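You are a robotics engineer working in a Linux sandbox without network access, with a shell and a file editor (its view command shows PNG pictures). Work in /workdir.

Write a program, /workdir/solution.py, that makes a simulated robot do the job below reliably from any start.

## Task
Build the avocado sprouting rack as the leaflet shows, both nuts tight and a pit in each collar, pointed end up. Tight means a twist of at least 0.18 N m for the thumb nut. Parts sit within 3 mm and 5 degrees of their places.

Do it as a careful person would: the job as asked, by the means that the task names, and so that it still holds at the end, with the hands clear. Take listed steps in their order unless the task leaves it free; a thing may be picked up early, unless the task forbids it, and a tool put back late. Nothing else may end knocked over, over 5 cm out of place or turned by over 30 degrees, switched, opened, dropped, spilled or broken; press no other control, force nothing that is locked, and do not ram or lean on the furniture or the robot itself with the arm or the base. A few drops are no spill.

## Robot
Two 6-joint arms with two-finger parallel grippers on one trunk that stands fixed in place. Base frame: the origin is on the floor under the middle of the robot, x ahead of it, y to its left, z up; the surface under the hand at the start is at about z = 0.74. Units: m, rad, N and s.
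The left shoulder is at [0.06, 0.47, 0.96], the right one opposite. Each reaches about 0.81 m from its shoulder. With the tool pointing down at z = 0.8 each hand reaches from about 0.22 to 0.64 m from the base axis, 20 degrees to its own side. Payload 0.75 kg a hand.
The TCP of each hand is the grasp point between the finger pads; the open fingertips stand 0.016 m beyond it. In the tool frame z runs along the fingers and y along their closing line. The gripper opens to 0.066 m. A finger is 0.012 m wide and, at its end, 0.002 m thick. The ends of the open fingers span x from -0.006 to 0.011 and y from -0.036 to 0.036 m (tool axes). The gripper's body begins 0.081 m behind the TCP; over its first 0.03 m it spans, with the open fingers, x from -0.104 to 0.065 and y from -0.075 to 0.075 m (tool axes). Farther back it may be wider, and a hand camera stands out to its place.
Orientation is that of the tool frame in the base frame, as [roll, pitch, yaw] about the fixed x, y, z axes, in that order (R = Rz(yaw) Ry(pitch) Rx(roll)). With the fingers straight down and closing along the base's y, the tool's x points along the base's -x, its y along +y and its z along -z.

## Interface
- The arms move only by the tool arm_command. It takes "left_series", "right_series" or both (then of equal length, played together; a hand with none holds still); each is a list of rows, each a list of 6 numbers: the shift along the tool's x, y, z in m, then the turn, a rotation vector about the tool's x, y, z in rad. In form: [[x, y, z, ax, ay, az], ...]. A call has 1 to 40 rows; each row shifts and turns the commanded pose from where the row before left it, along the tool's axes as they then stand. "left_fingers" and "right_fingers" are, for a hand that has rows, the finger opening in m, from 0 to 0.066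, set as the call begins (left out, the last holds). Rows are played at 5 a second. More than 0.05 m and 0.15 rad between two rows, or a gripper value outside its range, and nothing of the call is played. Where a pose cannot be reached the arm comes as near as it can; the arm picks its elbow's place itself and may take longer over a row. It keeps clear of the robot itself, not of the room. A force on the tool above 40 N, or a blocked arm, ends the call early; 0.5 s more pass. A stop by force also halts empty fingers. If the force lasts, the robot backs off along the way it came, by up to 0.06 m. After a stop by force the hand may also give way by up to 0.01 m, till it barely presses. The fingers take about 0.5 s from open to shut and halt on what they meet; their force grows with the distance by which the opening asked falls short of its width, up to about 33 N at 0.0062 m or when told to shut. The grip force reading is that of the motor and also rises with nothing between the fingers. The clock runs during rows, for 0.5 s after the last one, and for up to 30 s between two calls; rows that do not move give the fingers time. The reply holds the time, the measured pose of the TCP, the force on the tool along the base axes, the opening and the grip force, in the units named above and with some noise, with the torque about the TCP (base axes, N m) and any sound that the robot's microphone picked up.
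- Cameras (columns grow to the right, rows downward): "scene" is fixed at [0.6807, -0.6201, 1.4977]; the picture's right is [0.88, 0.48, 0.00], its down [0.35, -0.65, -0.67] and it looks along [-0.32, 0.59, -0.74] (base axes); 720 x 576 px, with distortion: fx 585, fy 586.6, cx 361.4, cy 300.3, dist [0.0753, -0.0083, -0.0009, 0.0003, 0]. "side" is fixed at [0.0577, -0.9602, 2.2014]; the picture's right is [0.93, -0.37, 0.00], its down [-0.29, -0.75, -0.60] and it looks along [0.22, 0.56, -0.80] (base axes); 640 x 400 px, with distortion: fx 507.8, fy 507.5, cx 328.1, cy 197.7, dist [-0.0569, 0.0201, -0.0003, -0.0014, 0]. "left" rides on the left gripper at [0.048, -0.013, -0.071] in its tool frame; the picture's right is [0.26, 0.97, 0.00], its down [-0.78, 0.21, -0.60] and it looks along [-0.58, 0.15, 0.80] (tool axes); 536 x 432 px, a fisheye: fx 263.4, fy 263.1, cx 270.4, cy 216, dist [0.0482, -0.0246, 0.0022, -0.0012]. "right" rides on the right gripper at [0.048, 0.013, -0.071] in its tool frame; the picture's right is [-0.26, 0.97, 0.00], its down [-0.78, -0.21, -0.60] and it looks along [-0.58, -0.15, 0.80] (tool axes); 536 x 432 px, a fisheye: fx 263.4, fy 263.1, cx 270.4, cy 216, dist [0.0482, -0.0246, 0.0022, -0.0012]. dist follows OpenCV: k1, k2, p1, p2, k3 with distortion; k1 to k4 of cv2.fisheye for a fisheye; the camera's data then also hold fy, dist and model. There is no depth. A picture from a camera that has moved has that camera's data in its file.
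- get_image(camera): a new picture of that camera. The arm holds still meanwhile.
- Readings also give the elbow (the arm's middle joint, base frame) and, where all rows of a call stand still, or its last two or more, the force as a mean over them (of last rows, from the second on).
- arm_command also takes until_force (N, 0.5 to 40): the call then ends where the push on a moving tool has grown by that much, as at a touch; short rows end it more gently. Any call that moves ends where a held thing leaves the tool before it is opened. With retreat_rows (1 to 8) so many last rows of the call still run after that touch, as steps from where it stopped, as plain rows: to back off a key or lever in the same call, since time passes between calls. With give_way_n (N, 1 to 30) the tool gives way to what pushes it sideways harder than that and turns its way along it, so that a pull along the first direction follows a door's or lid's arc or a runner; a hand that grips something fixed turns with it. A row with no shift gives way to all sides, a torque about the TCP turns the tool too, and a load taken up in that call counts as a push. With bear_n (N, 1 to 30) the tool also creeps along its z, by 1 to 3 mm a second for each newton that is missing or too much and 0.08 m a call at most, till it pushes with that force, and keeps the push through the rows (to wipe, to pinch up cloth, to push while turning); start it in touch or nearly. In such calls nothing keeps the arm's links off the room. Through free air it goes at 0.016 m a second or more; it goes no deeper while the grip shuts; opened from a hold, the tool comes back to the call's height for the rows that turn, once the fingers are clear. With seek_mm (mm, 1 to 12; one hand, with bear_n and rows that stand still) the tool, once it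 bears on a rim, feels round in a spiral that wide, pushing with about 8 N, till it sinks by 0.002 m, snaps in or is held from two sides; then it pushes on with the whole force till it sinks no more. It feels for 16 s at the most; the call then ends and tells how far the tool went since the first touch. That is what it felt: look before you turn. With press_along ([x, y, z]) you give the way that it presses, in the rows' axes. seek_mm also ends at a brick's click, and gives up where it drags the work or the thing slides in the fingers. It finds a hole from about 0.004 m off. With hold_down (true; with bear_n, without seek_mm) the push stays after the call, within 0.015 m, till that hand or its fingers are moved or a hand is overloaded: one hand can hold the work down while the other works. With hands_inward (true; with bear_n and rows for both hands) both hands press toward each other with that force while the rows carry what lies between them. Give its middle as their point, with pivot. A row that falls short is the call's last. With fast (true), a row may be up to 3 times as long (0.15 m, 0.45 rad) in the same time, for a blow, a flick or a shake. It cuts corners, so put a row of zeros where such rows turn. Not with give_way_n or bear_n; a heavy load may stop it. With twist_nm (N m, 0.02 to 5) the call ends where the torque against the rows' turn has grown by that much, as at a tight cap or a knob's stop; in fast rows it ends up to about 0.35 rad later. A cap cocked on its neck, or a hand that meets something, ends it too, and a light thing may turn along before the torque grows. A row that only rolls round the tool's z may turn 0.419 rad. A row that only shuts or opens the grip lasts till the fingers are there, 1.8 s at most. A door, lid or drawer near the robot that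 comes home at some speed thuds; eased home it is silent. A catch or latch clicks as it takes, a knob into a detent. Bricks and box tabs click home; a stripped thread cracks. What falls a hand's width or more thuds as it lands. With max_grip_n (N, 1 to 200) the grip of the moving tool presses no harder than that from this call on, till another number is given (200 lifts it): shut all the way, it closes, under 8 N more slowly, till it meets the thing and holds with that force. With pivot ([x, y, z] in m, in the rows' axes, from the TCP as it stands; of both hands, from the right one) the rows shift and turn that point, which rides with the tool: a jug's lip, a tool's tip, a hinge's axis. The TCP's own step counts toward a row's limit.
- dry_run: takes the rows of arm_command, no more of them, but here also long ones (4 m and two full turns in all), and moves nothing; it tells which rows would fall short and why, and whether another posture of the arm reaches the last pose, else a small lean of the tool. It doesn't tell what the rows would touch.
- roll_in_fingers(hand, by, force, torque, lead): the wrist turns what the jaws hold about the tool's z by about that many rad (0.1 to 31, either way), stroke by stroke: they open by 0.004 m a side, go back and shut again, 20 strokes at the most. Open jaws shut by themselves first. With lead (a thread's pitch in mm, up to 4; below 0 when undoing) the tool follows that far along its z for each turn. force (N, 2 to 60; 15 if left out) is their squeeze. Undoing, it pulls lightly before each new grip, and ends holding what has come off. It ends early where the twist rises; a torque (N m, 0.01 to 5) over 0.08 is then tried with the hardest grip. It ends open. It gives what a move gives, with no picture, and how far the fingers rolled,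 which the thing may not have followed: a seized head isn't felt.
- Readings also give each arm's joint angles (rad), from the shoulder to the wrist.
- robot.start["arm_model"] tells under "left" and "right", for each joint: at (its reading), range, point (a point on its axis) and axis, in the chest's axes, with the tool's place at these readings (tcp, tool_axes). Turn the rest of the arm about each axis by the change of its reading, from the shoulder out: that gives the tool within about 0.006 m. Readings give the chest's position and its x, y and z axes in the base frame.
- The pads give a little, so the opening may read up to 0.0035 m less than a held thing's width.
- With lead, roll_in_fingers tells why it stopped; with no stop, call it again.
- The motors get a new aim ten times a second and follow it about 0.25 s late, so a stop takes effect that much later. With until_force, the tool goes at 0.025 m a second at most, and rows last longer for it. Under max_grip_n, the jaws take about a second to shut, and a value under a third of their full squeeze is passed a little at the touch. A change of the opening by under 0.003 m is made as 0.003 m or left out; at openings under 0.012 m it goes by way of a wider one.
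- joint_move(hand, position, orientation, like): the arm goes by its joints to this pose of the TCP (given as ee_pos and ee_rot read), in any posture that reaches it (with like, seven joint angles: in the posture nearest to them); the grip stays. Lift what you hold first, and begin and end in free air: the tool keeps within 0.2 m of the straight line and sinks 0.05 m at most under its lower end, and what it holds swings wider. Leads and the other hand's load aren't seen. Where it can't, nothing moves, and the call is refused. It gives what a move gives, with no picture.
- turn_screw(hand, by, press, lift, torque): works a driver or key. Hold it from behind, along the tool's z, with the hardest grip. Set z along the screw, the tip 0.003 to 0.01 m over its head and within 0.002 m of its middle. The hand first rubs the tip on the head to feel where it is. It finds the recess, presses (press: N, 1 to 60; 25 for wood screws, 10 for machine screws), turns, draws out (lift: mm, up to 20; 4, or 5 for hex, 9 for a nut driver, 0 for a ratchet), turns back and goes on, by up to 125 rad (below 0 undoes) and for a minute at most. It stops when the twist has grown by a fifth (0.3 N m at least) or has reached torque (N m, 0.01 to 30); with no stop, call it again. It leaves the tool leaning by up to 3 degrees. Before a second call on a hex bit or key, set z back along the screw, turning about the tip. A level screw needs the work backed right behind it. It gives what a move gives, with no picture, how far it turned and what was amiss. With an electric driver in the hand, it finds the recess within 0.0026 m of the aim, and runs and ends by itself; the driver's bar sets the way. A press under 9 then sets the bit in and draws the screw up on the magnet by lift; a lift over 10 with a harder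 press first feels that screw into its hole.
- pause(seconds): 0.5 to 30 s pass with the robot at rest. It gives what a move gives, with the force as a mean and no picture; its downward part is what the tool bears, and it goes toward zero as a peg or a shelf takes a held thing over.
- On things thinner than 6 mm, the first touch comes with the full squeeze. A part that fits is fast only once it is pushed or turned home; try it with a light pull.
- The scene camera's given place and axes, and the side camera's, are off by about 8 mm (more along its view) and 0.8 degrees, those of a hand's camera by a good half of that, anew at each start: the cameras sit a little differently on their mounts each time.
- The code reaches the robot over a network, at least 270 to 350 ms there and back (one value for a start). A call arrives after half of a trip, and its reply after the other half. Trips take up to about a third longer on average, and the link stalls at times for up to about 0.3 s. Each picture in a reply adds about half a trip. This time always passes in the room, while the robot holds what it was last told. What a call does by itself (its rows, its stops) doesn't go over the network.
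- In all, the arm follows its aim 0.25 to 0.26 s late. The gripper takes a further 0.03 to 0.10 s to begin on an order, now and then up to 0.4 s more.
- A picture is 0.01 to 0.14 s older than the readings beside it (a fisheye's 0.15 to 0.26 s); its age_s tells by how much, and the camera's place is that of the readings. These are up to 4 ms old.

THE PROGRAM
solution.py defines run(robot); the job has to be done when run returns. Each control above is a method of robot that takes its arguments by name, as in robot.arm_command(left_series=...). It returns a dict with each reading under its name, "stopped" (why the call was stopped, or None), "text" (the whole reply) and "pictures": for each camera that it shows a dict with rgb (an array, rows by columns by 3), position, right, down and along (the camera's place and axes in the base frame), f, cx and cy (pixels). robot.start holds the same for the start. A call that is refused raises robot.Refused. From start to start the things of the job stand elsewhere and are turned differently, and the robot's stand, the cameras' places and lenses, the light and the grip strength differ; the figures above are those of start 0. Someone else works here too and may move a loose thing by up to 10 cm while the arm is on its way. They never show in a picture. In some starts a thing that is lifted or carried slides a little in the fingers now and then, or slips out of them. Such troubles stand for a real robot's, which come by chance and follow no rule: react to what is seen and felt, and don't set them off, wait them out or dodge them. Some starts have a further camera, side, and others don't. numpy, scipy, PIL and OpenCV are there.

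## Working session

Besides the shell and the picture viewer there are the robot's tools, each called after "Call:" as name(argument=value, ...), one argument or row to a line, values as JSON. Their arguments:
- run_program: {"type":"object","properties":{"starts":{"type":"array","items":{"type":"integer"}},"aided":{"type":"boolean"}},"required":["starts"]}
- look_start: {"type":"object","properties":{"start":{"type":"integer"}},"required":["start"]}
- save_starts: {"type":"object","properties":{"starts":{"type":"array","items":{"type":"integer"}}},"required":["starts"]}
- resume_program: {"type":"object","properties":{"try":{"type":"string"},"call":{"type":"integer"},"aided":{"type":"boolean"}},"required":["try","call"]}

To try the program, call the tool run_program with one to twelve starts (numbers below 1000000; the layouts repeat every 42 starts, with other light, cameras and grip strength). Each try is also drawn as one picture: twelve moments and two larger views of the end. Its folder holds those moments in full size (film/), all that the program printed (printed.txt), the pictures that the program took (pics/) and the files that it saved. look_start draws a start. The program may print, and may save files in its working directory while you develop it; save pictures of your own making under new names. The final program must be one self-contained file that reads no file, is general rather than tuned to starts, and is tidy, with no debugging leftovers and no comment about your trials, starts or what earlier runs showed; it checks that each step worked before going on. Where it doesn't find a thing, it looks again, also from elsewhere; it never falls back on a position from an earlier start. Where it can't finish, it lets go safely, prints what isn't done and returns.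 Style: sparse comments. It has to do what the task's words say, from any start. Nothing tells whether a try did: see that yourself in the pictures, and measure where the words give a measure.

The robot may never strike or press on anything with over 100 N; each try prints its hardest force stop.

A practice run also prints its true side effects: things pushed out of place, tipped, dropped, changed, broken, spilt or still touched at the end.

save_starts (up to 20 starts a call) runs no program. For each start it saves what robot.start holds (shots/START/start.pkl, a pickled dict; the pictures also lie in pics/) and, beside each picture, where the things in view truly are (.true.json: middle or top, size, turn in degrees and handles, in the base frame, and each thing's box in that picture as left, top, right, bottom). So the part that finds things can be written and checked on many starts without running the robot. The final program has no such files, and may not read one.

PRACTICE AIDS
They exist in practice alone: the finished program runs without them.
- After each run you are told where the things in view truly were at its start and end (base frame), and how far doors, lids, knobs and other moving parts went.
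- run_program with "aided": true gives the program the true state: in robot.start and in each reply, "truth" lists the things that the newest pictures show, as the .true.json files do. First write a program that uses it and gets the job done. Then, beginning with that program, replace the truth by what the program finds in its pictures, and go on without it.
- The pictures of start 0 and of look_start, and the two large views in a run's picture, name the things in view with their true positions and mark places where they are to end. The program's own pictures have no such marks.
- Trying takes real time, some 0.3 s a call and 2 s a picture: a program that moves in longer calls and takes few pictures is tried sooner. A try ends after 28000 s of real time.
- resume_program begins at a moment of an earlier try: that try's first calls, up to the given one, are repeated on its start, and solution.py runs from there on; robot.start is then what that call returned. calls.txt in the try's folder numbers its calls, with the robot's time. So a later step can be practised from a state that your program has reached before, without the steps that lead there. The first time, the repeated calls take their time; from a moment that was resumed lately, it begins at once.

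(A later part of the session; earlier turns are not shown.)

```bash
cd /workdir; wc -l src/* dev/*.py
```

```text
   187 src/a_geom.py
    43 src/b_errors.py
   161 src/c_arm.py
   111 src/d_view.py
   150 src/e_slam.py
   121 src/f_shapes.py
    21 src/f_shapez.py
   129 src/g_fit.py
   142 src/h_find.py
   285 src/i_scene.py
   221 src/j_plan.py
   435 src/k_job.py
     8 dev/build.py
    12 dev/c2.py
    11 dev/cache.py
    34 dev/colstat.py
    16 dev/d1.py
    25 dev/d2.py
    17 dev/d3.py
    17 dev/d4.py
     4 dev/ed.py
    13 dev/f1.py
    35 dev/f10.py
    21 dev/f2.py
    12 dev/f3.py
    15 dev/f4.py
     9 dev/f5.py
    16 dev/f6.py
    25 dev/f7.py
    23 dev/f8.py
    32 dev/f9.py
    61 dev/fake.py
    11 dev/fingerfit.py
    41 dev/fingerfit2.py
    13 dev/fitstat.py
    93 dev/hooks.py
    51 dev/kinfit.py
    20 dev/label.py
    42 dev/lib0.py
    10 dev/m1.py
    45 dev/measure.py
    26 dev/offl.py
     8 dev/ov.py
    20 dev/pitstat.py
    18 dev/pitstat2.py
    29 dev/pitstat3.py
    15 dev/plot.py
    21 dev/pv.py
    12 dev/rec.py
    19 dev/servoid.py
    38 dev/servoid2.py
    71 dev/sfm.py
  2101 dev/sol.py
  1802 dev/sol029.py
    20 dev/t_common.py
    15 dev/t_id.py
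     7 dev/t_job.py
    31 dev/t_pit.py
    19 dev/t_show.py
     4 dev/t_survey.py
    19 dev/t_wrist.py
     8 dev/t_x.py
     7 dev/tn.py
    63 dev/util.py
    17 dev/x.py
    14 dev/z1.py
    23 dev/z2.py
    19 dev/z3.py
    13 dev/z4.py
  7197 total
```

```bash
cd /workdir; cat src/k_job*
```

```text
# ---------------------------------------------------------------- the job

# Tool poses (x, y towards the own side, z, heading, tilt) from which each hand surveys the table.
SURVEY = [(0.33, 0.17, 1.0, 0, 0), (0.33, 0.36, 0.98, 0, 0), (0.4, 0.42, 0.97, 50, 15), (0.52, 0.36, 0.98, -40, 10),
          (0.52, 0.25, 0.97, 10, 30), (0.4, 0.22, 0.96, 90, 0), (0.42, 0.1, 0.96, 120, 5), (0.45, 0.02, 0.95, 50, 35),
          (0.36, 0.0, 0.95, 10, 20), (0.34, 0.08, 0.95, -45, 0), (0.3, 0.2, 0.95, -90, 0), (0.3, 0.3, 0.95, -20, 25),
          (0.3, 0.28, 1.05, 40, -20), (0.45, 0.33, 0.95, 150, 0), (0.4, 0.15, 0.94, 70, 40), (0.34, 0.33, 1.0, 30, 0)]
TIGHT = 0.28
STEPS, TROUBLES = 150, 25


def lookouts(hand, swing=0):
    return [within_reach(hand, tool_pose([x, -SIDE[hand] * y, z], SIDE[hand] * (heading + swing) * DEG, tilt * DEG))
            for x, y, z, heading, tilt in SURVEY]


def ring(pose, radius, z=0.0):
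    a = np.arange(8) * np.pi / 4
    return pose @ np.c_[radius * np.cos(a), radius * np.sin(a), np.full(8, z)]


class Job:
    def __init__(self, robot):
        self.rig, self.scene = Rig(robot), Scene()
        self.arms, self.planner, self.seats = self.rig.arms, Planner(self.scene), leaflet(self.scene.base)
        self.focus, self.stop, self.troubles = np.array([0.45, 0, TABLE]), None, 0

    def other(self, arm):
        return self.arms[OTHER[arm.hand]]

    def is_loose(self, thing):
        return thing in self.scene.things and thing not in self.scene.rack and all(arm.held is not thing for arm in self.arms.values())

    def travel(self, arm, goal):
        try:
            path = self.planner.route(arm, goal, self.other(arm).limbs)[1]
        except NoWay:
            self.planner.tried.append(goal)
            raise
        arm.follow(path, fingers=None if arm.held else OPEN)

    def park(self, arm):
        home = tool_pose([0.3, -0.38 * SIDE[arm.hand], 1.02], 0)
        if not arm.held and norm(home.minus(arm.pose)) > 0.03:
            self.travel(arm, home)

    # ------------------------------------------------------------ looking

    def look(self, arm):
        return View(self.rig.picture(arm.hand), arm)

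    def tour(self, arm, poses):
        views = []
        self.park(self.other(arm))
        for pose in poses:
            with contextlib.suppress(NoWay):
                self.travel(arm, pose)
                views.append(self.look(arm))
        return views

    def survey(self):
        """Calibrates the arms and finds all parts, looking from other angles while some are missing."""
        views = []
        for arm in self.arms.values():
            arm.move(tool_pose([*arm.pose.p[:2], max(1.02, arm.pose.p[2])], 0))
        for swing in (0, -25, 25):
            latest = [view for hand, arm in self.arms.items() for view in self.tour(arm, lookouts(hand, swing + 5 * self.troubles))]
            views += latest
            landmarks = Calibration(views, {hand: arm.errors for hand, arm in self.arms.items()}).points
            for hand, arm in self.arms.items():
                own = [view for view in views if view.hand == hand]
                arm.white = table_colour(own)
                for view in own:
                    view.white = arm.white
            self.scene.discover(latest, FAIR if swing else SURE)
            if not self.scene.lost:
                break
        if self.scene.base in self.scene.lost:
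            raise Failed("the base is missing")
        self.scene.map(views, landmarks)

    def look_again(self):
        """Checks the parts round the place of a trouble, and searches ever farther for those that are gone."""
        def remoteness(option):
            offset = (option[1] @ option[0].errors.mount).inv @ self.focus
            return norm(offset) + 0.4 * norm(unit(offset) - unit(np.array([0, -0.3, 1])))

        scene, views, swing = self.scene, [], (self.troubles % 3 - 1) * 20
        options = sorted(((arm, pose) for arm in self.arms.values() if not arm.held for pose in lookouts(arm.hand, swing)), key=remoteness)
        for batch, least in ((options[:5], SURE), (options[5:12], SURE), (options[12:], FAIR)):
            for arm in self.arms.values():
                poses = [pose for owner, pose in batch if owner is arm]
                views += self.tour(arm, poses) if poses else []
            scene.review(scene.of("base"), views)
            scene.discover(views, least, ["base"])
            if scene.of("base"):
                tops = [t for t in scene.things if t.kind in PARTS and (self.is_loose(t) or t.seat and not scene.bears(t))]
                scene.review([t for t in tops if norm((t.middle - self.focus)[:2]) < 0.15], views)
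                scene.discover(views, least)
            if not scene.lost:
                break

    def measure(self, arm, stop, watcher=None):
        """Finds how the held part sits in the fingers and where its seat is; False where the part is not made out."""
        if not arm.holding:
            raise Slipped(f"the {name(arm.held.kind)} has left the fingers")
        views = [self.look(a) for a in (arm, watcher) if a]
        thing, tool = arm.held, arm.errors.tool(views[0].q)
        thing.pose = tool @ arm.hold.inv
        slides = ((1.5, 0.1 if thing.shape is PIT else 2), (4, 5), (9, 12))
        roots = [spread([shift, 0.6, shift], np.minimum(angle, [0.8, 90, 0.8]), tool.R, thing.pose.p - tool @ PAD) for shift, angle in slides]
        found = self.scene.locate(thing, roots, views, stop.supports)
        arm.hold = thing.pose.inv @ tool
        for support in stop.supports:
            if support.gone or self.scene.astray:
                raise Missing(support)
        return found

    def watch(self, arm, seat, goal):
        """Brings the free hand to where it sees the part go in, if there is such a place."""
        thing, watcher, depth, place = arm.held, self.other(arm), seat.fit.depth * MM, seat.pose
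        others = [Thing("hand", gripper(66), goal(z)) for z in (depth + 0.005, 0, 0.04, 0.08)] + arm.limbs
        eyes = [goal(depth) @ arm.errors.mount.p]
        if thing.shape is RAIL:
            place, eyes = place @ Pose([-np.sign(arm.hold.p[0] + SIDE[arm.hand] * MM) * SOCKETS[1] * MM, 0, 0]), []
        points = np.vstack([ring(place, min(thing.shape.box[1, 1], 0.02), depth + z) for z in (2 * MM, 0.02)])
        with contextlib.suppress(NoWay):
            watcher.follow(self.planner.viewpoint(watcher, points, [thing, *seat.supports], others, eyes, 15 if thing.shape is PIT else 30))
            return watcher

    def inspect(self, seat):
        """Looks at a pit along both diagonals of the rack, where no other pit is behind it."""
        pit, views, self.focus = seat.thing, [], seat.pose.p
        for arm in sorted(self.arms.values(), key=lambda arm: norm(arm.pose.p - self.focus))[::-1]:
            self.park(self.other(arm))
            across = seat.pose @ [1, SIDE[arm.hand], 0]
            arm.follow(self.planner.viewpoint(arm, ring(seat.pose, 0.015, 0.025), [pit], self.other(arm).limbs, [across], 15))
            views.append(self.look(arm))
        self.scene.review([other for other in self.scene.of("pit") if other.seat and other is not pit], views)
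        found = self.scene.locate(pit, let_go(pit, True), views, seat.supports)
        report('  inspected', pit, seat)  # dev
        if not found:
            seat.clear()
            raise Missing(pit)

    # ------------------------------------------------------------ taking and setting down

    def reach(self, arm, thing, hold):
        """Brings the open fingers down round a part."""
        self.focus, tool = thing.pose.p, thing.pose @ hold
        above = thing.hull[:, 2].max() + 0.022 - (tool @ TIP)[2]
        self.park(self.other(arm))
        self.travel(arm, within_reach(arm.hand, tool.shifted(UP * above)))
        roots = [standing(thing, scale) for scale in ((1,) if thing.seat else (1, 3))]
        if not self.scene.locate(thing, roots, [self.look(arm)]) and (thing.gone or not thing.seat):
            raise Missing(thing)
        tool = thing.pose @ hold
        close = within_reach(arm.hand, tool.shifted(UP * (above - 0.015)))
        arm.move(close, 0.01, fingers=opening(span(thing.shape, hold)))
        arm.settle(close, 2 * MM, tries=3)
        arm.move(tool.shifted(UP * 2 * MM), 0.008)
        arm.settle(tool.shifted(UP * MM), 0.9 * MM, tries=5)

    def grip(self, arm, thing, hold, force):
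        arm.fingers(0, 6, max_grip_n=force)
        say('    shut', arm.width, arm.reading('grip_force'))  # dev
        if abs(arm.width - span(thing.shape, hold)) > 5 * MM:
            raise Missing(thing)

    def pick(self, arm, thing, hold):
        self.reach(arm, thing, hold)
        self.grip(arm, thing, hold, GRIPS[thing.shape].force)
        off = (arm.pose.inv @ (thing.pose @ hold @ PAD))[1]
        arm.held, arm.hold, self.stop = thing, thing.pose.inv @ arm.pose @ Pose([0, off, 0]), None
        self.lift(arm)

    def lift(self, arm):
        """Draws the held part straight up till it is free."""
        heights = np.arange(0.025, 0.11, 0.01)
        free = (z for z in heights if self.scene.clearance(arm.held.hull + UP * z, without=[arm.held]) > 4 * MM)
        arm.rise(next(free, heights[0]), 0.005)

    def deliver(self, arm, stops):
        """Sets the held part down at the best of the stops, and looks how it has come to stand."""
        thing, planned = arm.held, arm.hold
        cost, stop, turned = self.planner.delivery(arm.hand, thing, planned, stops)
        if stop is None:
            raise Failed(f"the {name(thing.kind)} cannot be set down as it is held")
        say(f'  deliver {thing.kind} by {arm.hand} to', (stop.pose.p / MM).round(), f'cost {cost:.1f}', 'seat' if stop.supports else f'spot lean {stop.pose.lean / DEG:.0f}')  # dev

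        def goal(height):
            return (stop.pose @ turned @ arm.hold).shifted(UP * height)

        self.focus, self.stop = stop.pose.p, stop
        stop.tries += 1
        self.park(self.other(arm))
        self.travel(arm, within_reach(arm.hand, goal(max(stop.fit.depth * MM + 0.012, 0.036 * bool(stop.supports)))))
        watcher = self.watch(arm, stop, goal) if stop.supports else None
        if not self.measure(arm, stop, watcher) and stop.supports:
            raise Missing(thing)
        if norm(arm.hold.minus(planned) * ([1] * 3 + [0.08] * 3)) > 0.011:
            return say('   slid', arm.hold.minus(planned))  # dev
            return
        if thing.shape is PIT and stop.supports:
            self.bed(arm, stop, goal, watcher)
        else:
            self.insert(arm, stop, goal, watcher)
        self.release(arm)
        thing.pose = (stop.pose @ turned).shifted((thing.pose.p - stop.pose.p) * [1, 1, 0] * (not stop.supports))
        found = self.scene.locate(thing, let_go(thing, stop.supports), [self.look(a) for a in (arm, watcher) if a], stop.supports)
        report('  placed', thing, stop)  # dev
        if not found:
            raise Missing(thing)

    def align(self, arm, seat, goal, height, watcher, feet):
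        """Holds a part just over its seat, and looks at both."""
        arm.move(goal(height), 0.005)
        arm.settle(goal(height), 2 * seat.fit.aim * MM, arm.hold.inv @ feet, 3)
        self.measure(arm, seat, watcher)

    def bed(self, arm, seat, goal, watcher):
        """Wriggles a pit down into its collar, which centres under it; else it would roll askew when let go."""
        foot = np.zeros((1, 3))
        self.align(arm, seat, goal, 7 * MM, watcher, foot)
        arm.settle(goal(3 * MM), seat.fit.aim * MM, arm.hold.inv @ foot)
        arm.move(goal(0), 0.003, free=False)
        arm.press(5, 0.14 * np.sin(np.r_[0, 0, np.linspace(0, 4 * np.pi, 21), 0]))
        arm.relax()

    def insert(self, arm, stop, goal, watcher):
        """Lowers the held part; where it catches, lifts it a little, looks, and aims anew."""
        thing, depth, aim = arm.held, stop.fit.depth * MM, stop.fit.aim * MM
        feet, level = np.array([[x * MM, 0, 0] for x in (SOCKETS if thing.shape is RAIL else [0])]), depth
        for attempt in range(6):
            if stop.supports:
                self.align(arm, stop, goal, level + 5 * MM, watcher, feet)
            astray = rot_z(2.4 * (attempt + 4 * self.troubles))[:, 0] * aim * (attempt > 1)
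            arm.settle(goal(level + 3 * MM).shifted(astray), aim, arm.hold.inv @ feet)
            self.sink(arm, goal(0).shifted(astray), level)
            if not stop.supports:
                return
            self.measure(arm, stop, watcher)
            gap = (stop.pose.inv @ (thing.pose @ feet))[:, 2].max()
            say('    gap', ((thing.pose @ feet - stop.pose @ feet) / MM).round(1).ravel())  # dev
            if gap < (2.3 + 0.15 * attempt) * MM:
                return
            level = depth if gap > depth - 4 * MM else gap
        raise Failed(f"the {name(thing.kind)} does not go in")

    def sink(self, arm, bottom, level):
        """Goes down by steps, till the part meets something."""
        calm = arm.reading("contact_force")[2]
        steps = sorted({h for h in (level - 5 * MM, level - 11 * MM, level - 17 * MM, min(level - 5 * MM, 6 * MM)) if h > 3 * MM})
        for height in steps[::-1] + [-2.5 * MM, -4.5 * MM]:
            arm.move(bottom.shifted(UP * height), 0.003, free=False)
            left, push = arm.pose @ PAD - bottom @ PAD, arm.reading("contact_force")[2] - calm
            say(f'    sunk to {height / MM:.0f}:', (left / MM).round(1), round(push, 1), arm.reading('contact_force'))  # dev
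            if push > 5 or left[2] < 0.3 * MM:
                break
        arm.relax()

    def release(self, arm):
        thing, arm.held = arm.held, None
        arm.fingers(opening(arm.width))
        self.leave(arm, thing)

    def leave(self, arm, thing):
        arm.rise(thing.hull[:, 2].max() + 0.01 - (arm.pose @ TIP)[2], 0.008)
        arm.rise(0.012, fingers=OPEN)

    def tighten(self, seat):
        """Runs a nut down with a light grip that slips at the end, then twists it tight with a hard one."""
        nut = seat.thing
        hand, hold, headings = self.planner.stroke(nut)
        say(f'tighten by {hand} tilt {180 - hold.lean / DEG:.0f} arc {len(headings) * 5 - 5}')  # dev
        arm, first, arc = self.arms[hand], headings[0], headings[0] - headings[-1]
        pace, snug, twist, unseen = 0.3 if hold.lean > 3.1 else 0.15, False, TIGHT, 0

        def tools(start, end, step, sink=0.0):
            shares = np.linspace(0, 1, 2 + int(abs(end - start) / step))[1:]
            return [upright(nut.pose.p - UP * sink * share, start + (end - start) * share) @ hold for share in shares]

        self.reach(arm, nut, upright((0, 0, 0), first - seat.pose.yaw) @ hold)
        for _ in range(int(9 * 2 * np.pi / arc) + 12):
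            hard = snug or seat.run > THREAD + PITCH
            self.grip(arm, nut, hold, 200 if hard else GRIPS[NUT].force)
            angle, calm = min(arc, 0.8) if hard else arc, arm.reading("torque")[2]
            path = tools(first, first - angle, 0.03 if hard else pace, 0.6 * MM + PITCH * angle / (2 * np.pi))
            try:
                arm.trace(path, free=False, fast=not hard, twist_nm=twist if hard else 0.13)
                tight = snug = hard and arm.reading("torque")[2] - calm > TIGHT
                twist = max(twist - 0.02 * hard, 0.21)
            except Twisted:
                tight, snug = hard, True
            except Slipped:
                tight, snug, unseen = False, False, np.pi
            say('    stroke', hard, tight, arm.reading('torque'), arm.reading('contact_force'), ((arm.pose.inv @ (nut.pose @ hold @ PAD) - PAD) / MM).round(1))  # dev
            arm.fingers(NUT_OPENING)
            arm.rest()
            turned = wrap(first - arc / 2 - (arm.pose @ hold.inv).yaw) + arc / 2
            views = [self.look(arm)] if tight else []
            arm.trace(tools(first - turned, first, pace), fast=True)
            seat.run, unseen = seat.run + PITCH * turned / (2 * np.pi), unseen + turned
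            nut.pose = Pose([*nut.pose.p[:2], seat.pose.p[2]], nut.pose.R)
            if snug or unseen > 3:
                self.scene.locate(nut, [spread([1, 1, 1.5 if tight else 0.2], 0.3)], [self.look(arm)] + views)
                say('    height', ((seat.pose.inv @ nut.pose.p) / MM).round(1), round(seat.run / MM, 1))  # dev
                seat.take(nut)
                unseen = 0
            seat.finished = tight and seat.run > THREAD - 2 * MM
            if seat.finished:
                break
            arm.settle(upright(nut.pose.p, first) @ hold, 1.5 * MM, PAD[None], 3)
        self.leave(arm, nut)
        if not seat.finished:
            raise Failed("the nut does not get tight")

    def straighten(self, seat):
        """Sets a pit anew if it leans."""
        self.inspect(seat)
        seat.finished = seat.lean(seat.thing) < np.interp(seat.tries, [2, 7], [3.3, 4.6])
        if not seat.finished:
            seat.clear()
            self.fetch(seat)

    # ------------------------------------------------------------ the whole job

    def fetch(self, seat):
        thing, hand, hold, stops = self.planner.plan(list(filter(self.is_loose, self.scene.of(seat.kind))), seat)
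        self.pick(self.arms[hand], thing, hold)
        self.deliver(self.arms[hand], stops)

    def first_open(self):
        """The first seat whose step is not done, after noting the parts that have come to sit in theirs."""
        for seat in self.seats:
            for thing in self.scene.of(seat.kind):
                if not seat.thing and self.is_loose(thing) and seat.holds(thing):
                    seat.take(thing)
            if not seat.done:
                return seat

    def set_down(self, arm, due=None):
        """Gets rid of what a hand still holds: into its seat if that is due, but after two tries onto the table."""
        seat = next(seat for seat in self.seats if seat.kind == arm.held.kind and not seat.thing)
        self.deliver(arm, self.planner.onward(arm, seat, seat is due and seat.tries % 3 != 2))

    def advance(self):
        """Takes the job one leg further; False where it is done."""
        checkpoint(self)  # dev
        if self.scene.bare is None:
            self.survey()
            return True
        if self.scene.base in self.scene.lost:
            raise Missing(self.scene.base)
        seat, holder = self.first_open(), next((arm for arm in self.arms.values() if arm.held), None)
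        if holder:
            self.set_down(holder, seat)
        elif seat and not seat.thing:
            self.fetch(seat)
        elif seat:
            (self.tighten if seat.kind == "nut" else self.straighten)(seat)
        return bool(holder or seat)

    def free(self, arm):
        """Gets a hand out of touch after a trouble, and notes what it has lost."""
        thing, scene = arm.held, self.scene
        arm.rest()
        if thing:
            arm.fingers(0, 5)
            if not arm.holding:
                floor = self.focus[2] if norm((thing.pose.p - self.focus)[:2]) < 0.015 else scene.table
                arm.held, thing.pose = None, thing.pose.shifted(UP * (floor - thing.hull[:, 2].min()))
                self.focus = thing.pose.p
                scene.lose(thing)
            elif self.stop in self.seats and self.stop.holds(thing, 0.7):
                self.release(arm)
            else:
                self.lift(arm)
        points, room = arm.bulk()
        if arm.held or scene.clearance(arm.pose @ points, room) < 0.012:
            if not arm.held:
                arm.fingers(arm.width + 0.012 * (0.004 < arm.width and arm.reading("grip_force") > 5))
            arm.rise(max(scene.table + 0.2 - arm.pose.p[2], 0.02), 0.01)

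    def recover(self, trouble):
        scene = self.scene
        self.planner.tried += [arm.pose for arm in self.arms.values()]
        for arm in self.arms.values():
            self.free(arm)
        if scene.bare is not None:
            if isinstance(trouble, Missing) and self.is_loose(trouble.thing):
                scene.lose(trouble.thing)
            if not self.seats[2].thing and self.stop in self.seats:
                scene.lose(scene.base)
            self.look_again()

    def build(self):
        trouble = None
        for _ in range(STEPS):
            try:
                if trouble:
                    self.recover(trouble)
                    trouble = None
                if not self.advance():
                    return
            except Failed as failure:
                trouble, self.troubles = failure, self.troubles + 1
                print(f"Trouble: {trouble}.")
                say('TROUBLE', trouble)  # dev
                if self.troubles == TROUBLES:
                    return

    def wind_up(self):
        """Lets go of everything, draws the hands back, and tells what is not done."""
        for arm in self.arms.values():
            with contextlib.suppress(Failed):
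                self.free(arm)
            for _ in range(3):
                with contextlib.suppress(Failed):
                    if arm.held:
                        self.set_down(arm)
        for arm in [*self.arms.values()] * 2:
            with contextlib.suppress(Failed):
                self.park(arm)
        faults = {"nut": "tight", "pit": "upright"}
        left = [f"a {name(seat.kind)} is not {faults[seat.kind] if seat.thing else 'in its place'}" for seat in self.seats if not seat.done]
        print(f"Not done: {'; '.join(left)}." if left else "The rack is built.")


def run(robot):
    job = Job(robot)
    try:
        job.build()
    finally:
        job.wind_up()
```

```bash
cd /workdir; cat src/a_geom.py src/b_errors.py src/c_arm.py
```

```text
"""Builds the avocado sprouting rack: posts, rail, nuts, vases, collars, pits."""
import collections
import contextlib
import copy
import functools
import itertools

import cv2
import numpy as np
from scipy.linalg import block_diag
from scipy.spatial import KDTree
from scipy.spatial.transform import Rotation

MM = 1e-3
DEG = np.pi / 180
TABLE = 0.74
UP = np.array([0.0, 0.0, 1.0])
SIDE = {"right": 1, "left": -1}
OTHER = {"right": "left", "left": "right"}
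OPEN = 0.066


class Failed(Exception):
    """A step that did not work."""


class NoWay(Failed):
    """A pose that an arm cannot get to."""


class Twisted(Failed):
    """A turn that ended at the twist asked for."""


class Slipped(Failed):
    """A move that ended as the fingers lost what they held."""


class Missing(Failed):
    """A part that the pictures or the fingers don't find where it is thought to be."""

    def __init__(self, thing):
        super().__init__(f"the {name(thing.kind)} is not where it should be")
        self.thing = thing


# ---------------------------------------------------------------- geometry

def norm(v):
    return np.linalg.norm(v, axis=-1)


def unit(v):
    return v / (norm(v)[..., None] + 1e-12)


def turn(v):
    return cv2.Rodrigues(np.asarray(v, float))[0]


def turn_of(R):
    return Rotation.from_matrix(R).as_rotvec()


def rot_y(a):
    c, s = np.cos(a), np.sin(a)
    return np.array([[c, 0, s], [0, 1, 0], [-s, 0, c]])


def rot_z(a):
    c, s = np.cos(a), np.sin(a)
    return np.array([[c, -s, 0], [s, c, 0], [0, 0, 1]])


def wrap(a, period=2 * np.pi):
    return (a + period / 2) % period - period / 2


class Pose:
    def __init__(self, p=(0, 0, 0), R=np.eye(3)):
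        self.p, self.R = np.array(p, float), np.array(R, float)

    def __matmul__(self, other):
        if isinstance(other, Pose):
            return Pose(self.p + self.R @ other.p, self.R @ other.R)
        return np.asarray(other) @ self.R.T + self.p

    @property
    def inv(self):
        return Pose(-self.p @ self.R, self.R.T)

    @property
    def yaw(self):
        return np.arctan2(self.R[1, 0], self.R[0, 0])

    @property
    def lean(self):
        return np.arccos(np.clip(self.R[2, 2], -1, 1))

    def shifted(self, d):
        return Pose(self.p + d, self.R)

    def plus(self, x):
        return Pose(self.p + x[:3], turn(x[3:]) @ self.R)

    def minus(self, other):
        return np.r_[self.p - other.p, turn_of(self.R @ other.R.T)]

    def change_from(self, other):
        return Pose(self.p, turn(turn_of(self.R @ other.R.T))) @ Pose(-other.p)


def upright(p, yaw=0.0):
    return Pose(p, rot_z(yaw))


def spun(pose, angle, about):
    return upright(about, angle) @ pose.shifted(-about)


def tool_pose(p, heading, tilt=0.0):
    """Fingers down, leaning by tilt towards the heading in which the hand camera looks."""
    return Pose(p, rot_z(heading) @ rot_y(np.pi - tilt))


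# ---------------------------------------------------------------- kinematics

UPPER_ARM = np.array([0.06, 0.0, 0.3])
FOREARM = 0.3
HAND = 0.1997
Q_LOW = np.array([-2.9, -1.6, 0.4, -1.9, 0.16, -2.85])
Q_HIGH = np.array([2.9, 1.18, 2.9, 1.9, 2.0, 2.85])


def shoulder(hand):
    return np.array([0.06, -0.47 * SIDE[hand], 0.96])


def chain(hand, q):
    """Tool pose, and a point on and the direction of each joint's axis."""
    R0 = rot_z(q[0])
    R1 = R0 @ rot_y(q[1])
    R2 = R1 @ rot_y(q[2])
    R3 = R2 @ rot_z(q[3])
    R4 = R3 @ rot_y(q[4])
    s = shoulder(hand)
    e = s + R1 @ UPPER_ARM
    w = e + R2[:, 2] * FOREARM
    axes = np.array([UP, R1[:, 1], R2[:, 1], R3[:, 2], R4[:, 1], R4[:, 2]])
    return Pose(w + R4[:, 2] * HAND, R4 @ rot_z(q[5])), np.array([s, s, e, w, w, w]), axes


def forward(hand, q):
    return chain(hand, q)[0]


def inverse(hand, pose, near=None):
    """Joint angles with the elbow up, or None out of reach."""
    w = pose.p - pose.R[:, 2] * HAND - shoulder(hand)
    a, d = norm(UPPER_ARM), norm(w)
    cos = (d * d - a * a - FOREARM ** 2) / (2 * a * FOREARM)
    if abs(cos) >= 1:
        return None
    bend, offset = np.arccos(cos), np.arctan2(UPPER_ARM[0], UPPER_ARM[2])
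    q0 = np.arctan2(w[1], w[0])
    q1 = np.arctan2(norm(w[:2]), w[2]) - np.arctan2(FOREARM * np.sin(bend), a + FOREARM * cos) - offset
    q2 = bend + offset
    M = (rot_z(q0) @ rot_y(q1 + q2)).T @ pose.R
    q = np.array([q0, q1, q2, np.arctan2(M[1, 2], M[0, 2]), np.arccos(np.clip(M[2, 2], -1, 1)),
                  np.arctan2(M[2, 1], -M[2, 0])])
    if near is not None:
        flipped = q * [1, 1, 1, 1, -1, 1] + [0, 0, 0, np.pi, 0, np.pi]
        q = min((near + wrap(c - near) for c in (q, flipped)), key=lambda c: norm(c - near))
    return q


def weight_torque(hand, q):
    tool, points, axes = chain(hand, q)
    masses = ((1, 0.8, 0.3 * points[1] + 0.7 * points[2]), (2, 0.75, 0.4 * points[2] + 0.6 * points[3]),
              (5, 0.8, points[3] + tool.R @ [-0.01, 0, 0.085]))
    torque = np.zeros(6)
    for link, mass, centre in masses:
        arm = centre - points
        torque += (np.arange(6) <= link) * 9.81 * mass * (axes[:, 1] * arm[:, 0] - axes[:, 0] * arm[:, 1])
    return torque


class ArmErrors:
    """Joint offsets, bending under weight and the camera's seat: what separates reading and truth."""

    SPREAD = np.r_[[0.025, 0.012, 0.012, 0.06, 0.04, 0.04], [1e-4, 0.001, 0.002, 0.01, 0.01, 1e-4],
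                   [0.005] * 3, [0.007] * 3]

    def __init__(self, hand, start):
        self.hand, self.x = hand, np.zeros(len(self.SPREAD))
        self.expected, self.spread = self.x.copy(), self.SPREAD.copy()
        self.nominal_mount = tool_reading(start, hand).inv @ camera_reading(start["pictures"][hand])

    def bend(self, q):
        return self.x[:6] + self.x[6:12] * weight_torque(self.hand, q)

    def tool(self, q):
        return forward(self.hand, q + self.bend(q))

    def joints(self, pose, near):
        q = inverse(self.hand, pose, near)
        return None if q is None else q - self.bend(q)

    @property
    def mount(self):
        return self.nominal_mount.plus(self.x[12:18])

    def camera(self, q):
        return self.tool(q) @ self.mount

    def camera_slopes(self, q):
        tool, points, axes = chain(self.hand, q + self.bend(q))
        joints = np.vstack([np.cross(axes, tool @ self.mount.p - points).T, axes.T])
        return np.hstack([joints, joints * weight_torque(self.hand, q), np.kron(np.eye(2), tool.R)])


def tool_reading(reply, hand):
    return Pose(reply[f"{hand}_ee_pos"], Rotation.from_euler("xyz", reply[f"{hand}_ee_rot"]).as_matrix())


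def camera_reading(picture):
    axes = np.array([picture["right"], picture["down"], picture["along"]]).T
    return Pose(picture["position"], Rotation.from_matrix(axes).as_matrix())


# ---------------------------------------------------------------- motion

TIP = np.array([3.4, 0, 15.7]) * MM
FRICTION = np.array([3.5, 9.0, 7.0, 1.0, 0.5, 2.5]) * 1e-3
SAG = np.array([0.0, 2.6, 2.6, 8.0, 8.0, 0.0]) * 1e-3


class Arm:
    """One arm, commanded in true poses; what its motors read is mapped through the calibration."""

    def __init__(self, rig, hand):
        self.rig, self.hand = rig, hand
        self.errors = ArmErrors(hand, rig.last)
        self.order = self.q - self.sag(self.q)
        self.held = self.hold = self.white = None

    def reading(self, name):
        return self.rig.last[f"{self.hand}_{name}"]

    @property
    def q(self):
        a, s = self.reading("joint angles"), SIDE[self.hand]
        rough = np.array([s * a[0], a[1], a[3], s * a[4], a[5], s * a[6]])
        q = inverse(self.hand, tool_reading(self.rig.last, self.hand), rough)
        return rough if q is None else q

    @property
    def pose(self):
        return self.errors.tool(self.q)

    @property
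    def width(self):
        return self.reading("grip_width")

    @property
    def holding(self):
        return self.width > 0.4 * self.held.shape.box[1, 1] + 4 * MM

    @property
    def lead(self):
        """How far the motors' aim lies ahead of the joints: taken up by friction, or pressing."""
        return self.order - self.q + self.sag(self.q)

    @property
    def body(self):
        return Thing("hand", gripper(round(self.width / MM)), self.pose)

    @property
    def limbs(self):
        return [self.body, forearm(self.hand, self.q)]

    def bulk(self):
        """Points on the hand and on what it holds, in the tool frame, and the room that each needs."""
        hand = self.body.shape
        load = self.hold.inv @ self.held.shape.hull if self.held else np.zeros((0, 3))
        return np.vstack([hand.points, load]), np.r_[hand.room, np.zeros(len(load))]

    def sag(self, q):
        return SAG * weight_torque(self.hand, q)

    def joints(self, pose, near=None):
        q = self.errors.joints(pose, self.q if near is None else near)
        if q is None:
            raise Failed(f"out of the {self.hand} arm's reach")
        return q

    def send(self, orders, fingers=None, **options):
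        rows, longest = [], np.array([0.036, 0.125]) * (3 if options.get("fast") else 1)
        for a, b in zip([self.order, *orders], orders):
            for n in itertools.count(1):
                poses = [forward(self.hand, q) for q in np.linspace(a, b, n + 1)]
                steps = np.array([np.r_[s.p, turn_of(s.R)] for s in (c.inv @ d for c, d in zip(poses, poses[1:]))])
                if (norm(steps.reshape(-1, 2, 3)) < longest).all():
                    break
            rows += steps.tolist()
        if fingers is not None:
            options[f"{self.hand}_fingers"] = float(np.clip(fingers, 0, OPEN))
        self.order = orders[-1]
        for first in range(0, len(rows), 40):
            reply = self.rig.call("arm_command", **{f"{self.hand}_series": rows[first:first + 40]}, **options)
            if reply["stopped"]:
                self.order = self.q - self.sag(self.q)
                stop = Twisted if "torque grew" in reply["stopped"] else Slipped if "left the tool" in reply["stopped"] else Failed
                raise stop(f"the {self.hand} arm {reply['stopped']}")

    def follow(self, path, free=True, **options):
        """Runs through joint angles, leading each joint by its friction."""
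        q, lead, orders = self.q, np.clip(self.lead, -FRICTION, FRICTION), []
        for ahead in path:
            lead = np.clip(lead + 8 * (ahead - q), -FRICTION, FRICTION)
            q = ahead
            orders.append(q + lead - self.sag(q))
        self.send(orders + orders[-1:], **options)
        if free:
            self.rest()

    def rest(self):
        """In free air no more than friction can hold a joint back."""
        self.order = self.order - self.lead + np.clip(self.lead, -1.3 * FRICTION - 0.003, 1.3 * FRICTION + 0.003)

    def trace(self, poses, **options):
        self.follow(list(itertools.accumulate(poses, lambda q, pose: self.joints(pose, q), initial=self.q))[1:], **options)

    def move(self, goal, step=0.02, **options):
        start, change = self.pose, goal.minus(self.pose)
        n = 1 + int(max(norm(change[:3]) / step, norm(change[3:]) / (4 * step)))
        self.trace([start.plus(change * i / n) for i in range(1, n + 1)], **options)

    def rise(self, height, step=0.02, **options):
        self.move(within_reach(self.hand, self.pose.shifted(UP * height)), step, **options)

    def settle(self, goal, tolerance, points=TIP[None], tries=8):
        """Creeps up on a pose close by, till points of the tool are level with it within the tolerance."""
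        lead = np.clip(self.lead, -FRICTION, FRICTION)
        for _ in range(tries):
            if norm((goal @ points - self.pose @ points) * [1, 1, 0.35]).max() < tolerance:
                break
            error = self.joints(goal) - self.q
            wanted = np.where(abs(error) > 1.5e-3, np.sign(error) * FRICTION, lead)
            self.send([self.order + 0.7 * error + 0.8 * (wanted - lead)] * 2)
            lead = wanted
        say('      settled', _, ((self.pose @ points - goal @ points) / MM).round(1).ravel())  # dev

    def press(self, force, rolls):
        """Bears straight down with a force, while the wrist rolls through some angles."""
        tool, points, axes = chain(self.hand, self.q)
        torque = np.cross(tool @ TIP - points, axes) @ UP * force
        order = self.q - self.sag(self.q) + SAG * torque + FRICTION * np.tanh(torque / 0.3)
        self.send([order + roll * np.eye(6)[5] for roll in rolls])

    def relax(self):
        """Stops pressing, without moving."""
        self.send([self.q - self.sag(self.q) + np.clip(self.lead, -FRICTION, FRICTION) * 0.3] * 2)

    def fingers(self, width, rows=3, **options):
        self.send([self.order] * rows, fingers=width, **options)


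class Rig:
    """The robot and its latest readings."""

    def __init__(self, robot):
        self.robot, self.last = robot, robot.start
        self.arms = {hand: Arm(self, hand) for hand in SIDE}

    def call(self, name, **arguments):
        try:
            reply = getattr(self.robot, name)(**arguments)
        except self.robot.Refused as refusal:
            raise Failed(f"{name} was refused: {refusal}") from None
        if "left_ee_pos" in reply:
            self.last = reply
            for arm in self.arms.values():
                if arm.held:
                    arm.held.pose = arm.pose @ arm.hold.inv
        return reply

    def picture(self, camera):
        return self.call("get_image", camera=camera)["pictures"][camera]
```

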